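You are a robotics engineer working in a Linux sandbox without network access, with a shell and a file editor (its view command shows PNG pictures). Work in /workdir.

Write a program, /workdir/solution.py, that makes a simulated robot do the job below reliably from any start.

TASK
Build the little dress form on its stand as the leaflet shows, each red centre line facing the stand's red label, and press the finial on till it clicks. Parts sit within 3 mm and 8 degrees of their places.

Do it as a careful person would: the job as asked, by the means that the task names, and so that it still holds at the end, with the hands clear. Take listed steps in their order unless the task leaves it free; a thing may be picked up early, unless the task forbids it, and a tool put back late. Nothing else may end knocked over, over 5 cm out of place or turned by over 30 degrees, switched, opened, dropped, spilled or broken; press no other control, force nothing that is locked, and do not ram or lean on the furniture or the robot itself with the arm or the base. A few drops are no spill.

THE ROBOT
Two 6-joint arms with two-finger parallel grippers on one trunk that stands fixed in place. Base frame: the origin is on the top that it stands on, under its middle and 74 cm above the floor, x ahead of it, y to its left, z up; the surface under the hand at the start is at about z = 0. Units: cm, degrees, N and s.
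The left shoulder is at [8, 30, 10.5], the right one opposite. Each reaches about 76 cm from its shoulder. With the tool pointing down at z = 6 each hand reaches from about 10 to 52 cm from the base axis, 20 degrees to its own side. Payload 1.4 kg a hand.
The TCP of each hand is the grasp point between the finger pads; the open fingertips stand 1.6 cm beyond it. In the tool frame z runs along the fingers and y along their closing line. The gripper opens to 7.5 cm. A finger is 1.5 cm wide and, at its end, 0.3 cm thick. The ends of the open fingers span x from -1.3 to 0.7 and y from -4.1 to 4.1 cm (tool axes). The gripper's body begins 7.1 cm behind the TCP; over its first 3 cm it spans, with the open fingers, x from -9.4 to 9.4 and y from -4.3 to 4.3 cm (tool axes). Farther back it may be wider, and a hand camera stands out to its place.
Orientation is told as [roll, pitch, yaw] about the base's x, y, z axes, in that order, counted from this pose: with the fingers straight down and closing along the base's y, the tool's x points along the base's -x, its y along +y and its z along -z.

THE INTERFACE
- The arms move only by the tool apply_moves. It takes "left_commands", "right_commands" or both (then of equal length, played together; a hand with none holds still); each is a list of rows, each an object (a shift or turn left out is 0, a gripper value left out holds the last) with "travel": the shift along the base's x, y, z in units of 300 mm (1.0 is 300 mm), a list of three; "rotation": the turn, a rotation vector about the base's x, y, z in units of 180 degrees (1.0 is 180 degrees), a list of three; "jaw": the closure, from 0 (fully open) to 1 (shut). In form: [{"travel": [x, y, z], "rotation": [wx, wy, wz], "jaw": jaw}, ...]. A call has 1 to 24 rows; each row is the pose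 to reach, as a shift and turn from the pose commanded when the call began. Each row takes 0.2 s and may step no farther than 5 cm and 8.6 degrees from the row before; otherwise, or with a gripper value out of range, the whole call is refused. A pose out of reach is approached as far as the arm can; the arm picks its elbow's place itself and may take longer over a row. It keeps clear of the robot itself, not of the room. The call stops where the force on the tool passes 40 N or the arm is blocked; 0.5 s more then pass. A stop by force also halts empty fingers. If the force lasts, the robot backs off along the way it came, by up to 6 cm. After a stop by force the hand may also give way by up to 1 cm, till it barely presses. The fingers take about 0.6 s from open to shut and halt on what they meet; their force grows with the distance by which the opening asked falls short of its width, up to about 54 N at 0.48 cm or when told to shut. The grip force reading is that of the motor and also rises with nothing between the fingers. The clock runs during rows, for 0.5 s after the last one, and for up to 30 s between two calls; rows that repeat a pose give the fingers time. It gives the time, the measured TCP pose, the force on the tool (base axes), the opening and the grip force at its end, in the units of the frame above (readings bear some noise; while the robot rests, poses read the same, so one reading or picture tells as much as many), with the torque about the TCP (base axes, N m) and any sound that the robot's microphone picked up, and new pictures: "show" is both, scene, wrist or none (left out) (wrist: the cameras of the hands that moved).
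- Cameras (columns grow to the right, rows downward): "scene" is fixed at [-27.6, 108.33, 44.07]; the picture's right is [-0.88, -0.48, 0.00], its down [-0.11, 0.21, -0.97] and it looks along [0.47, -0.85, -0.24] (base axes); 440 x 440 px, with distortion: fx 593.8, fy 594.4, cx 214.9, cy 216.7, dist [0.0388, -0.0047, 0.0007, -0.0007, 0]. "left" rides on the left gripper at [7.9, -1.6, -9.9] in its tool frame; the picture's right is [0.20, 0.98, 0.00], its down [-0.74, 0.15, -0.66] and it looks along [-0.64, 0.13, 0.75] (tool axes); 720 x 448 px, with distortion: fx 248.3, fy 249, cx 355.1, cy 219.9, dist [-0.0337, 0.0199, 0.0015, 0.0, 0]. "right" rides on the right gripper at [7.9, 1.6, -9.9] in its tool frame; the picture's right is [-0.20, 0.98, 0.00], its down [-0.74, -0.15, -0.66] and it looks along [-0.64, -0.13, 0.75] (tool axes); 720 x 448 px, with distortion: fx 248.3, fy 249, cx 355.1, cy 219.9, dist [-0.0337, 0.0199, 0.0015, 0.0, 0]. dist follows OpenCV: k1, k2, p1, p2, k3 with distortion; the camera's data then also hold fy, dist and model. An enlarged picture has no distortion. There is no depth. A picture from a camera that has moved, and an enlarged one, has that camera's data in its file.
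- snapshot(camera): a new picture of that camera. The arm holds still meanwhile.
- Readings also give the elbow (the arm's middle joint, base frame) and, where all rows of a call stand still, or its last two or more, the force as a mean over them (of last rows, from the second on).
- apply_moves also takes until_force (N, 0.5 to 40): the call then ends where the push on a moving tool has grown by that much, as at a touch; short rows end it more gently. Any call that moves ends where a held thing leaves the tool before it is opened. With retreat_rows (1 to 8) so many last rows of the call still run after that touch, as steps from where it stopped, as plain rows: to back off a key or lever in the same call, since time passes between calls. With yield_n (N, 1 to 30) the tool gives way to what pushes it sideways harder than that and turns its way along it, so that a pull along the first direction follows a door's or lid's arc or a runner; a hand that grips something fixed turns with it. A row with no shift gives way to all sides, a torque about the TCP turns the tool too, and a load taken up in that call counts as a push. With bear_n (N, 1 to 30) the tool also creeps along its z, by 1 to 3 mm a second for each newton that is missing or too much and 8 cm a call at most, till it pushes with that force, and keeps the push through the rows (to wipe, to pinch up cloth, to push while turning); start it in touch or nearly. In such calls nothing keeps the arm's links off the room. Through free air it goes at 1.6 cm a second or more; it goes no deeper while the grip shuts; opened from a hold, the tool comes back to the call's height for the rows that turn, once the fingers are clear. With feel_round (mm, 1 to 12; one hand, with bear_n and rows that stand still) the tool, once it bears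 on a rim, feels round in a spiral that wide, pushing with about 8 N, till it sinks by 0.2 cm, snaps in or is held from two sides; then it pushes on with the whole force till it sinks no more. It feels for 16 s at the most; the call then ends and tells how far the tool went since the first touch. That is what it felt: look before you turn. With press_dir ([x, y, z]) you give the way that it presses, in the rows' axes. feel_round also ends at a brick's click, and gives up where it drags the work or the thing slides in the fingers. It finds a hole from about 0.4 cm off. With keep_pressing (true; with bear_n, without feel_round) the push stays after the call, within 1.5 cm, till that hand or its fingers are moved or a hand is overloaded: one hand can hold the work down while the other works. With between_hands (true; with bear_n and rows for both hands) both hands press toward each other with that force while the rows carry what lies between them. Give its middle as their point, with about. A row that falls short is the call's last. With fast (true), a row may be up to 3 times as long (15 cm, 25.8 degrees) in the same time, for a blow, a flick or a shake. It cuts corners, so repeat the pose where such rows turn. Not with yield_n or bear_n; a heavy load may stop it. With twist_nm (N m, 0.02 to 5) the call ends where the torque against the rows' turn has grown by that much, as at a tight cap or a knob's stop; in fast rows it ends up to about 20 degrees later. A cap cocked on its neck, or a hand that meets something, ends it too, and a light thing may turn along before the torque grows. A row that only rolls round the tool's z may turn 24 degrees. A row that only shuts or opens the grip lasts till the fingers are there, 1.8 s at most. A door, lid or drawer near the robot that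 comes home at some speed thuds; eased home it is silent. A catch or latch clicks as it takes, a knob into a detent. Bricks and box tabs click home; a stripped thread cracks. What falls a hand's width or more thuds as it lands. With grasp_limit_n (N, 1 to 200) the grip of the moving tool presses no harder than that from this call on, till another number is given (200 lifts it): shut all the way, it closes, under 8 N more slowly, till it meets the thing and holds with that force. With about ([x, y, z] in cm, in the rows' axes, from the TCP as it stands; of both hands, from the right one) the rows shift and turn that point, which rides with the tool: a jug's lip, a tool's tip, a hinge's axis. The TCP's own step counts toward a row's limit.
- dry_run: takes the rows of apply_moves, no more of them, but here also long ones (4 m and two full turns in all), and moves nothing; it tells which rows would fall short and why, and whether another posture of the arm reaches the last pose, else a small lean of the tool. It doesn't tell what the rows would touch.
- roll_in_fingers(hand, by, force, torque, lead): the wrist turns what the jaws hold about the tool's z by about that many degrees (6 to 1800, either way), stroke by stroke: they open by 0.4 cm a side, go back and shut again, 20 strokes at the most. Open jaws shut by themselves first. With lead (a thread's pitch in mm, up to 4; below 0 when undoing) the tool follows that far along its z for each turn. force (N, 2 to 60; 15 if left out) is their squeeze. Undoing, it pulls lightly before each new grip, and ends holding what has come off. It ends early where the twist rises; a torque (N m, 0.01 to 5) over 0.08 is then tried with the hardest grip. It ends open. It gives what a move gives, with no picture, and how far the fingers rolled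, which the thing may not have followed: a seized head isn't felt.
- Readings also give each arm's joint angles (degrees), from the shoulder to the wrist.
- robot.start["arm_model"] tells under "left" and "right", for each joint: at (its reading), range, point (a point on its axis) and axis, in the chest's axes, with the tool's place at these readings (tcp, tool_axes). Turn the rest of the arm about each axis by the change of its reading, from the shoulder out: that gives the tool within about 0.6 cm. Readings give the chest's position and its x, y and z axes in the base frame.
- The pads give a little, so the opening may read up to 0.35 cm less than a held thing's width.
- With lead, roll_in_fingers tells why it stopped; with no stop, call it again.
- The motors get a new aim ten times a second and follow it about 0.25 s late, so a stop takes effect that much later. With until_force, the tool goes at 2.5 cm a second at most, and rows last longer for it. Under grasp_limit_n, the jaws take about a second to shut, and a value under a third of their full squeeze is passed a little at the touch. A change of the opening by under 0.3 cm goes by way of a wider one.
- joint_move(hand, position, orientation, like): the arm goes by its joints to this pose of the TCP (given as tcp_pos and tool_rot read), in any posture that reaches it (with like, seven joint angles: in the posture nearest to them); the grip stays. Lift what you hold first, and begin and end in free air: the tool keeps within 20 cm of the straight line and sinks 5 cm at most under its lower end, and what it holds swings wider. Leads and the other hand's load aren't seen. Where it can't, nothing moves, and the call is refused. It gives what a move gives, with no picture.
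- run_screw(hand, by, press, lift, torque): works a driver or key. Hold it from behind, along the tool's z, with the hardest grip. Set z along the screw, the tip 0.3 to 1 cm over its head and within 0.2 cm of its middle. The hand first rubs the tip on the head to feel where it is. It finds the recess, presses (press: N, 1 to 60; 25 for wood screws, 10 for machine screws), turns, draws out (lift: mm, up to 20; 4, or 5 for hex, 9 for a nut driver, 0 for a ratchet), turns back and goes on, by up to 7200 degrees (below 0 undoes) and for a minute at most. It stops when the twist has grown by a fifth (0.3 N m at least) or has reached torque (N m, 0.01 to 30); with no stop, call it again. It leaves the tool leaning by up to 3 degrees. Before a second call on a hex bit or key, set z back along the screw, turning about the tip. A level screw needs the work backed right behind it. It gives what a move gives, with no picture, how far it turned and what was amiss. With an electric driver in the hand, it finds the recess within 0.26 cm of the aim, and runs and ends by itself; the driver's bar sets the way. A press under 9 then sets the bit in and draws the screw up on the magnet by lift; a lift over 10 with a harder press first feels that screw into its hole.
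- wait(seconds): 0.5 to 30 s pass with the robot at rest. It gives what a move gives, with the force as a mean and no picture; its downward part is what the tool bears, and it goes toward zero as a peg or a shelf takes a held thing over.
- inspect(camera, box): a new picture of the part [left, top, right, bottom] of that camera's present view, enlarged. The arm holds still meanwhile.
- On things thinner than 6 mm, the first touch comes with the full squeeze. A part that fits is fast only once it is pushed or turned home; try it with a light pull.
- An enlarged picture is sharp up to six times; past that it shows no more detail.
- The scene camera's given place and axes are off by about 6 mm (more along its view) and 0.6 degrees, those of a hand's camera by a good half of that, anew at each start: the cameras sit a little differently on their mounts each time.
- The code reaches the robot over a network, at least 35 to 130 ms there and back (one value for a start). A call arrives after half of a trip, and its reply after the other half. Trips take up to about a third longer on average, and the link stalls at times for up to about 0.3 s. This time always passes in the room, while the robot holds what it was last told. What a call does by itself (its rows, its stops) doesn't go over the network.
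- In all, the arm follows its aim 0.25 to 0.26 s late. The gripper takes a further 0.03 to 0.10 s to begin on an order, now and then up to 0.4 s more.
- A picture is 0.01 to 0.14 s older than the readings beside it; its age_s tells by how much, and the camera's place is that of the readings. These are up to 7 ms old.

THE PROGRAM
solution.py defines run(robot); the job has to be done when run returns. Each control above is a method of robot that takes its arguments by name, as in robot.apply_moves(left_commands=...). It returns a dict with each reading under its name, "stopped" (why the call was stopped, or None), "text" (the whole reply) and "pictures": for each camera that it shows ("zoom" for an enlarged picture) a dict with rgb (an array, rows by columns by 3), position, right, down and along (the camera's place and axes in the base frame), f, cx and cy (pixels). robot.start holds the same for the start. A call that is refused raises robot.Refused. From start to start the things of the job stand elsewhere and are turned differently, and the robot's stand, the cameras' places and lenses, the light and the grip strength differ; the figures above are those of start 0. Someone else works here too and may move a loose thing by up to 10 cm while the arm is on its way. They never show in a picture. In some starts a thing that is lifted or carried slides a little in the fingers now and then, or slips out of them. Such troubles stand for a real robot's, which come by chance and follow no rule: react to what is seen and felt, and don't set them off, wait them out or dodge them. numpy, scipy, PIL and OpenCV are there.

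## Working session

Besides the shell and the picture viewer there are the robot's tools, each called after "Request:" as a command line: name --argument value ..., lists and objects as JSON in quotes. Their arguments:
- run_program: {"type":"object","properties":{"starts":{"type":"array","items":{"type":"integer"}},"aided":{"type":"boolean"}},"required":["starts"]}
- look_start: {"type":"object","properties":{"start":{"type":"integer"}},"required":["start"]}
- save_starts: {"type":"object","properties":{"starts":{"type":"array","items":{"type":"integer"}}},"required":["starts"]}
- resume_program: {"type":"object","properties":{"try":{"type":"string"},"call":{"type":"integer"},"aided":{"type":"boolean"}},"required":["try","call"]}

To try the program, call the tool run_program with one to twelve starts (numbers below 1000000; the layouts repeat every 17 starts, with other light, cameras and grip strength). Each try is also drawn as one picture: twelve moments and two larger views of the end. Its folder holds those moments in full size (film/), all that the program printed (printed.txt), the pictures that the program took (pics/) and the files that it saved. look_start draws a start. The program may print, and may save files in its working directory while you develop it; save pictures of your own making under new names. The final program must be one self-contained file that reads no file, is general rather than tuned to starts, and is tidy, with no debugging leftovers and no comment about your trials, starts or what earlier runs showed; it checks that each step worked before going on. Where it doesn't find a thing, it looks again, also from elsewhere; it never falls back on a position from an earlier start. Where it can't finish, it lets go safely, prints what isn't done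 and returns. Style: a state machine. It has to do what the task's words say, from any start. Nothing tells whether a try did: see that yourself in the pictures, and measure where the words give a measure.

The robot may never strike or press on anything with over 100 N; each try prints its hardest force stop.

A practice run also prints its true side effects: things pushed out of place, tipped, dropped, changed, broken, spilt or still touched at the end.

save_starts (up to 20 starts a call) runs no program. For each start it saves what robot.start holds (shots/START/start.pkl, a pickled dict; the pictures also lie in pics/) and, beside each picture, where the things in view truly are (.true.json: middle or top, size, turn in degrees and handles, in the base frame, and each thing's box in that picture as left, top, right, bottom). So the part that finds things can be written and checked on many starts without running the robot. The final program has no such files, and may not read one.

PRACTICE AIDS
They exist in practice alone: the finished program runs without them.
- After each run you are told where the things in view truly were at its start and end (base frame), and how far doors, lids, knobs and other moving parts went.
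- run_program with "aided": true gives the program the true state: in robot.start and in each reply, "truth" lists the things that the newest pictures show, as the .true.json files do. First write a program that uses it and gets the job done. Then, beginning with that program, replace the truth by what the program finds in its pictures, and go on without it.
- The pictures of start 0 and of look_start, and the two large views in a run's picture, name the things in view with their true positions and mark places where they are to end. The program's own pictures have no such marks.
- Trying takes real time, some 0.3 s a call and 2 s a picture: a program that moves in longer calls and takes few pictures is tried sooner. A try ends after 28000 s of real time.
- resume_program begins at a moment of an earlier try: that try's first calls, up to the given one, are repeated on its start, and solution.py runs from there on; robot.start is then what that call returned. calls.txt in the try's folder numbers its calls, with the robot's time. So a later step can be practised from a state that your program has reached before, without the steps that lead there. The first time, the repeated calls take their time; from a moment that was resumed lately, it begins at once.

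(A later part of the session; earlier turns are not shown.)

```bash
cd /workdir && cat runs/015_start3/printed.txt
```

```text
== state s5 call 336 clock None real 196 cpu 1
arm right grip [-1.94  0.    4.8 ] yaw 0.0 lean 180.0 final False [ 21.6 -12.    0.6] yaw -60.0 lean 0.0 0.5 s
 pre arm [ 27.31 -29.59  -0.01] yaw 24.2 lean 0.0 (np.float64(0.6808779492072233), 243) [([27.0, -29.8, 3.6], 24.0, 0, [0.0, 7.2]), ([22.1, 27.7, 4.2], 60.0, 0, [0.6, 7.8])]
 at [ 0.02 -0.05 -0.01] [1.0, 0.5, 0.4]
 gap 2.45 2.676965740483946 49.7 [0.3, -0.2, 1.9]
 lifted gap 2.45 [0.3, 0.4, -1.1]
arm right grip [ 1.04 -0.    4.81] yaw 180.0 lean 140.0 final True [31.54  1.64 17.67] yaw -90.8 lean 0.2 0.4 s
 pre arm [ 21.53 -11.95   0.59] yaw -59.7 lean 0.0 (np.float64(0.9419363040278304), 168) [([21.4, -11.7, 4.2], -60.0, 0, [0.6, 7.8]), ([22.1, 27.7, 4.2], 60.0, 0, [0.6, 7.8])]
 at [ 0.04 -0.07 -0.02] [-0.1, 0.6, -2.1]
 gap 2.53 2.676965740483946 49.6 [-0.7, -0.5, 0.2]
 lifted gap 2.53 [-1.2, 0.2, -1.1]
 view [22.84 12.98 32.36] yaw -45.0 lean 115.0 [-18.87  17.32   5.58] own [ -1.94 -15.36   4.2 ] 0.5 s
  look hover miss [ 0.06 -0.13  3.18] ang [-0.24  0.93  0.34] | load [-0.92  0.05  0.35] [-0.07  0.08 -0.01] base [ 0.03 -0.09 -0.22] [ 0.01  0.01 -0.  ] sup 0.78/270 0.78/909 F [ 0.1  0.1 -0.7]
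   level [0.08 0.02 2.94]
   lower [-0.04  0.13  2.01] [0.7 0.5 0.8]
   settle [-0.02  0.03  1.42] [-0.8 -0.7 -2. ]
  look near miss [-0.13  0.11  1.39] ang [-0.   -0.2   0.35] | load [-0.18  0.15 -0.22] [-0. -0.  0.] base [-0.14  0.14 -0.08] [ 0.02 -0.01  0.  ] sup 0.76/245 0.79/896 F [ 0.2 -0.1 -0.8]
   settle [-0.05  0.05  1.39]
   peck None [ 0.02 -0.06  1.05] F [0.2 0.1 0.1]
   peck None [ 0.   -0.02  0.91] F [0.4 0.5 0.3]
  look in miss [-0.06  0.02  0.91] ang [ 0.01 -0.21  0.06] | load [-0.02 -0.02 -0.01] [-0.01 -0.    0.01] base [ 0.02  0.09 -0.01] [ 0.03 -0.02  0.  ] sup 0.72/240 0.79/883 F [ 0.8 -0.1  0.6]
  down to 0.39 None [ 0.01 -0.09  0.29] F [0.9 0.1 1.3]
  down to 0.05 None [0.07 0.04 0.07] F [ 1.5 -0.2  0.3]
  down to -0.15 None [0.08 0.1  0.03] F [1.2 0.6 3.1]
  look seated miss [0.04 0.02 0.07] ang [ 0.44 -0.71 -0.69] | load [ 0.14 -0.09  0.32] [ 0.01  0.   -0.  ] base [0.16 0.3  0.37] [0.04 0.03 0.  ] sup 0.70/199 0.77/917 F [0.4 0.6 1.8]
  eased [ 0.04 -0.02  0.06] [-1.  -0.2  0.1]
 after [0.05 0.06 2.88] [31.63  1.63 17.63] yaw -93.1 lean 1.9 (np.float64(0.7711376133161202), 302) [([31.6, 1.8, 21.3], -93.0, 2, [17.6, 24.9]), ([22.1, 27.7, 4.2], 60.0, 0, [0.6, 7.8])] [([31.6, 8.0, 2.6], -90.0, 0, [0.6, 4.6])] [([31.6, 7.9, 6.8], 180.0, 1, [2.0, 11.6])]
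== state s6 call 402 clock 534.1 real 295 cpu 4
arm left grip [ 1.94 -0.    4.8 ] yaw 0.0 lean 180.0 final False [36.6 38.   0.6] yaw 180.0 lean 0.0 0.5 s
 pre arm [22.25 27.94  0.61] yaw 60.9 lean 0.0 (np.float64(0.96966099329009), 167) [([31.6, 1.8, 21.3], -93.0, 2, [17.6, 24.9]), ([22.1, 27.7, 4.2], 60.0, 0, [0.6, 7.8])]
 at [-0.05  0.01 -0.05] [-0.1, 0.1, 0.0]
 gap 2.43 2.676965740483946 49.7 [0.2, 0.5, -0.3]
 lifted gap 2.43 [0.2, 0.1, -0.7]
arm left grip [1.01 0.23 4.81] yaw -167.0 lean 140.0 final True [31.75 14.27 17.76] yaw 89.5 lean 0.7 0.4 s
 pre arm [36.56 37.98  0.62] yaw -179.5 lean 0.0 (np.float64(0.8112465842260527), 167) [([31.6, 1.8, 21.3], -92.0, 3, [17.6, 24.9]), ([36.9, 37.9, 4.2], 179.0, 0, [0.6, 7.8])]
 at [-0.02  0.03 -0.1 ] [-0.3, 0.6, -0.2]
 gap 2.47 2.619233664956332 49.7 [0.6, -0.4, -0.6]
 lifted gap 2.47 [-0.4, 0.7, -1.3]
 view [25.71  0.73 32.27] yaw 60.0 lean 115.0 [-13.72 -21.67   5.45] own [-4.72 14.82  4.49] 0.4 s
  look hover miss [0.16 0.18 3.3 ] ang [-0.49  1.33 -2.04] | load [2.43 0.44 0.98] [-0.06 -0.07 -0.06] base [ 0.16 -0.04  0.14] [-0.03 -0.02  0.  ] sup 0.85/252 0.80/835 F [0.  0.2 0.3]
   level [-0.09  0.14  3.32]
   lower [-0.01 -0.13  2.06] [0.7 0.6 1.3]
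   settle [ 0.01 -0.12  1.48] [1.5 0.6 1.5]
   settle [-0.09  0.03  1.52] [-0.9 -0.5 -1.2]
   settle [-0.04  0.04  1.56] [-1.9  0.5 -1.7]
  look near miss [-0.09 -0.03  1.51] ang [-0.62 -0.59 -1.08] | load [ 0.27 -1.09  0.81] [-0.03  0.01  0.04] base [ 0.02 -0.1   0.16] [-0.01  0.06  0.01] sup 0.81/231 0.82/787 F [-1.2  0.3 -0.6]
   settle [-0.03  0.03  1.39]
   peck None [0.13 0.08 0.75] F [-2.6  0.2 -2. ]
  look in miss [ 0.01 -0.04  0.76] ang [ 0.34 -0.18  0.41] | load [-0.04  0.07 -0.13] [ 0.01 -0.   -0.01] base [-0.15  0.18 -0.22] [0.05 0.02 0.  ] sup 0.82/201 0.81/782 F [-0.2  0.2 -0.3]
  down to 0.39 None [-0.1  -0.05  0.45] F [ 0.6 -0.6 -0.3]
  down to 0.05 None [ 0.06 -0.08  0.05] F [ 1.9 -0.7  2.7]
  down to -0.15 None [0.04 0.04 0.05] F [1.9 0.2 2.8]
  look seated miss [ 0.06 -0.01  0.03] ang [-0.07 -0.39  0.99] | load [-0.72  0.11 -0.78] [-0.02  0.01  0.03] base [-0.04 -0.02 -0.08] [ 0.01 -0.01  0.  ] sup 0.82/155 0.82/783 F [0.7 0.3 1.9]
  eased [-0.   -0.02  0.  ] [-1.4  1.1 -2.5]
 after [0.11 0.06 4.61] [31.77 14.07 17.66] yaw 91.2 lean 4.2 (np.float64(0.7614163211542283), 260) [([31.6, 2.2, 21.3], -91.0, 5, [17.6, 25.0]), ([31.7, 13.9, 21.3], 89.0, 5, [17.6, 25.0])] [([31.6, 8.0, 2.6], -90.0, 0, [0.6, 4.6])] [([31.6, 8.0, 6.8], 180.0, 0, [2.0, 11.6])]
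== state s7 call 471 clock 626.1 real 399 cpu 7
neck left grip [-0.15 -0.26  2.57] yaw 60.0 lean 170.0 final False [31.6 33.   0.6] yaw -40.0 lean 0.0 0.9 s
 pre neck [48.79 11.75  0.6 ] yaw 18.3 lean 0.0 (np.float64(0.9205380486018039), 218) [([48.8, 11.7, 2.5], 19.0, 0, [0.6, 4.5])]
 at [ 0.01 -0.01 -0.01] [-1.2, 0.6, 0.4]
 gap 2.7 2.7021554758949153 50.6 [-1.4, 1.3, -0.7]
 lifted gap 2.7 [0.0, -0.2, -1.9]
neck left grip [-0.4  -0.4   2.51] yaw 45.0 lean 140.0 final True [31.66  8.11 25.59] yaw -90.6 lean 0.1 0.8 s
 pre neck [31.67 33.04  0.61] yaw -39.7 lean 0.0 (np.float64(0.9306237619643423), 211) [([31.7, 33.0, 2.5], -39.0, 0, [0.6, 4.5])]
 at [ 0.01 -0.03 -0.13] [0.4, 0.1, -0.3]
 gap 2.65 2.6339914478930453 50.4 [-0.6, -0.2, 0.0]
 lifted gap 2.65 [-0.3, -1.1, -0.4]
 view [24.67 -2.25 31.53] yaw 60.0 lean 130.0 [-14.9  -20.63   4.8 ] own [-10.64   8.32   6.64] 0.7 s
  look hover miss [ 0.2  -0.04  3.2 ] ang [-0.12  0.04  0.57] | load [-0.6   0.27 -0.56] [-0.05  0.04 -0.03] base [0.07 0.04 0.04] [ 0.   -0.06 -0.02] sup 0.86/259 0.81/1046 F [0.8 1.1 1. ]
   level [0.1  0.03 3.16]
   lower [-0.02  0.12  1.9 ] [ 1.5 -1.8  1.7]
   settle [-0.07 -0.01  1.5 ] [ 0.7 -1.3  1.1]
   settle [ 0.08 -0.01  1.5 ] [-0.3  0.1 -1.4]
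   settle [-0.09 -0.03  1.51] [-1.6  2.2 -3.4]
  look near miss [-0.1  -0.01  1.54] ang [ 0.14 -0.19 -0.16] | load [-0.16  0.01  0.06] [0.   0.01 0.  ] base [ 0.01 -0.02  0.04] [ 0.01 -0.01 -0.01] sup 0.87/268 0.80/1149 F [0.3 0.1 0.1]
   settle [-0.02  0.01  1.55]
   peck None [-0.04 -0.08  0.99] F [0.1 0.2 0.3]
   peck None [0.01 0.02 0.63] F [ 0.8 -0.1  0.7]
  look in miss [-0.   -0.02  0.58] ang [0.06 0.27 0.07] | load [-0.02 -0.07 -0.01] [0.   0.   0.01] base [ 0.01 -0.05 -0.03] [ 0.01 -0.   -0.  ] sup 0.87/269 0.81/1069 F [-0.8 -0.6  1. ]
  down to 0.39 None [ 0.04 -0.    0.43] F [ 0.4 -1.6  3. ]
  down to 0.05 None [-0.03 -0.07  0.  ] F [ 1.1 -1.3  1.8]
  down to -0.15 None [ 0.02  0.01 -0.01] F [-1.   0.4 -1.2]
  look seated miss [ 0.01 -0.01  0.  ] ang [-0.05 -0.15 -0.05] | load [-0.08  0.06 -0.06] [-0.    0.   -0.01] base [-0.05 -0.04  0.03] [ 0.01  0.01 -0.  ] sup 0.70/267 0.79/973 F [ 0.1  0.3 -1.2]
  eased [0.05 0.05 0.01] [-0.5 -0.2 -0.3]
 after [ 0.03 -0.    0.58] [31.67  8.09 25.55] yaw -91.0 lean 0.3 (np.float64(0.6988981682016904), 417) [([31.7, 8.0, 27.5], -91.0, 0, [25.6, 29.4])] [([31.6, 8.0, 2.6], -90.0, 0, [0.6, 4.6])] []
== state s8 call 541 clock 712.2 real 491 cpu 13
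plate right grip [ 0.16 -0.16  1.78] yaw 135.0 lean 170.0 final False [ 21.6 -22.    0.6] yaw 0.0 lean 0.0 0.8 s
 pre plate [41.14 -2.16  0.6 ] yaw -103.0 lean 0.0 (np.float64(0.8863689780410723), 144) [([41.1, -2.2, 1.0], -103.0, 0, [0.6, 1.4])]
 at [0.07 0.07 0.1 ] [-2.9, -3.3, 1.0]
 gap 2.86 3.004500293739161 50.0 [-1.7, -1.6, 1.2]
 lifted gap 2.86 [-0.6, 0.6, -0.5]
plate left grip [-0.17  0.62  1.71] yaw -75.0 lean 140.0 final True [31.66  8.09 27.96] yaw 29.0 lean 0.3 0.1 s
 pre plate [ 21.79 -22.24   0.61] yaw 0.0 lean 0.0 (np.float64(0.8980405636026627), 145) [([21.8, -22.2, 1.0], 0.0, 0, [0.6, 1.4])]
 at [ 0.12 -0.1   0.03] [-0.7, 1.7, 0.0]
 gap 2.86 3.009365250345565 50.2 [-0.1, 2.4, 0.9]
 lifted gap 2.86 [0.4, -1.5, -1.1]
 view [24.68 -2.36 33.33] yaw 60.0 lean 130.0 [-14.88 -20.71   3.94] own [-10.65   8.47   5.78] 0.4 s
  look hover miss [ 0.04 -0.07  3.81] ang [-0.27 -0.83 -0.  ] | load [ 0.11 -0.01 -0.11] [ 0.15  0.03 -0.03] base [-0.03  0.09  0.01] [ 0.05 -0.02 -0.01] sup 0.82/181 0.68/422 F [ 0.4  0.  -0.5]
   level [-0.13  0.18  3.93]
   lower [ 0.08 -0.15  2.13] [ 1.6 -1.3  3.4]
   settle [-0.05  0.    1.9 ] [1.1 0.5 1.5]
  look near miss [0.   0.08 1.88] ang [0.07 0.26 0.  ] | load [-0.09  0.1   0.13] [-0.  0. -0.] base [ 0.07 -0.02 -0.11] [-0.01 -0.02 -0.01] sup 0.83/202 0.69/401 F [ 0.2 -0.3  0.8]
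   settle [-0.08  0.08  1.77]
   peck None [ 0.07 -0.05  1.03] F [-0.3  0.8 -1.9]
  look in miss [ 0.02 -0.05  1.02] ang [-0.01 -0.4  -0.  ] | load [0.02 0.   0.04] [-0.  0.  0.] base [ 0.09  0.07 -0.01] [ 0.01 -0.02 -0.  ] sup 0.81/202 0.76/357 F [ 0.3 -0.4  0.1]
  down to 0.49 None [ 0.05 -0.06  0.49] F [ 0.9 -1.6  2.3]
  down to 0.05 None [ 0.11 -0.07  0.03] F [ 1.5 -0.5  1.2]
  down to -0.15 None [-0.05  0.    0.02] F [-0.1 -0.4  0.6]
  look seated miss [-0.02 -0.03  0.04] ang [-0.54 -0.24 -0.  ] | load [-0.   -0.08  0.02] [ 0.01  0.   -0.01] base [ 0.11 -0.08  0.02] [-0.02 -0.   -0.01] sup 0.78/187 0.73/252 F [-0.2 -1.1  1. ]
  eased [-0.01  0.03  0.02] [ 0.6 -0.2 -0.8]
 after [0.04 0.04 0.26] [31.68  8.03 27.96] yaw -91.1 lean 0.2 (np.float64(0.7421912266906667), 278) [([31.7, 8.0, 28.4], 29.0, 0, [28.0, 28.8])] [([31.6, 8.0, 2.6], -90.0, 0, [0.6, 4.6])] []
== state s9 call 613 clock 818.3 real 607 cpu 19
finial right grip [-0.56  0.15  2.69] yaw -15.0 lean 130.0 final True [31.7   8.06 28.73] yaw 74.0 lean 0.3 0.3 s
 pre finial [39.03 -8.27  0.61] yaw 45.0 lean 0.0 (np.float64(0.9681755643708573), 106) [([39.0, -8.3, 2.1], 45.0, 0, [0.6, 3.6])]
 at [-0.09 -0.11 -0.26] [-1.6, -0.5, -0.1]
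 gap 2.11 2.2291788428271935 50.4 [0.0, 1.2, 0.7]
 lifted gap 2.11 [0.6, -0.1, -2.3]
 view [22.45 16.21 34.07] yaw -45.0 lean 130.0 [-19.72  16.12   4.74] own [ -8.39 -10.63   4.45] 0.8 s
  look hover miss [0.38 0.13 3.36] ang [ 0.78 -0.13  0.  ] | load [-0.39  0.14  0.33] [-0.28 -0.    0.04] base [ 0.11 -0.06 -0.13] [-0.05 -0.03 -0.02] sup 0.97/128 0.66/252 F [-0.2  0.1 -0.1]
   level [0.11 0.07 3.08]
   lower [-0.03  0.07  1.24] [2.2 3.1 3.2]
   settle [-0.1  -0.04  1.1 ] [0.7 1.1 1.4]
   settle [ 0.   -0.11  1.06] [-1.1  0.4  0.6]
   settle [0.02 0.09 0.98] [-0.6  0.8  0.5]
  look near miss [-0.    0.14  0.92] ang [ 0.36 -0.35 -0.  ] | load [-0.06 -0.25 -0.  ] [-0.02 -0.    0.02] base [-0.02 -0.   -0.05] [ 0.01 -0.   -0.  ] sup 0.97/129 0.74/261 F [ 1.   1.2 -0.1]
   settle [-0.05 -0.06  1.19]
   peck None [-0.04  0.06  0.22] F [-2.5 -3.1 -3.2]
  look in miss [-0.01  0.04  0.29] ang [ 0.18 -0.25 -0.  ] | load [ 0.06 -0.12 -0.08] [-0.01 -0.    0.01] base [ 0.02 -0.03  0.06] [ 0.04 -0.02 -0.  ] sup 0.97/129 0.82/196 F [-1.4 -0.5 -0.6]
== state fin call 650 clock None real 657 cpu 21
  down to 0.22 None [-0.14  0.05  0.3 ] F [-0.4 -2.7 -4. ]
  down to 0.05 None [0.14 0.15 0.21] F [-0.1  0.2  1.8]
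  down to -0.15 None [0.11 0.   0.19] F [0.  1.1 2.4]
  down to -0.20 None [-0.07  0.02  0.2 ] F [1.3 1.9 4.3]
   [655] extra {'heard': 'snap'}
  down to -0.20 None [0.2  0.11 0.04] F [1.  1.  3.4]
  down to -0.20 None [-0.06  0.04  0.04] F [1.6 2.  4.5]
  down to -0.20 None [0.05 0.05 0.03] F [ 1.  -0.3  3.6]
  down to -0.30 None [0.05 0.06 0.01] F [-1.1 -0.5  1.8]
  down to -0.30 None [ 0.12  0.1  -0.03] F [ 0.1 -0.4  3.2]
  look seated miss [-0.01  0.    0.09] ang [ 0.27 -0.41 -0.  ] | load [ 0.01  0.42 -0.06] [ 0.04  0.01 -0.05] base [ 0.1  -0.04 -0.12] [ 0.1   0.08 -0.02] sup 0.90/128 0.81/192 F [ 0.5 -0.2  3.6]
  eased [ 0.02 -0.14  0.09] [-1.8 -2.8 -0.2]
 after [0.02 0.11 0.41] [31.74  8.04 28.78] yaw -91.2 lean 0.5 (np.float64(0.8783070190122434), 163) [([31.6, 8.0, 30.3], 73.0, 0, [28.8, 31.8])] [([31.6, 8.0, 2.6], -90.0, 0, [0.6, 4.6])] []
```

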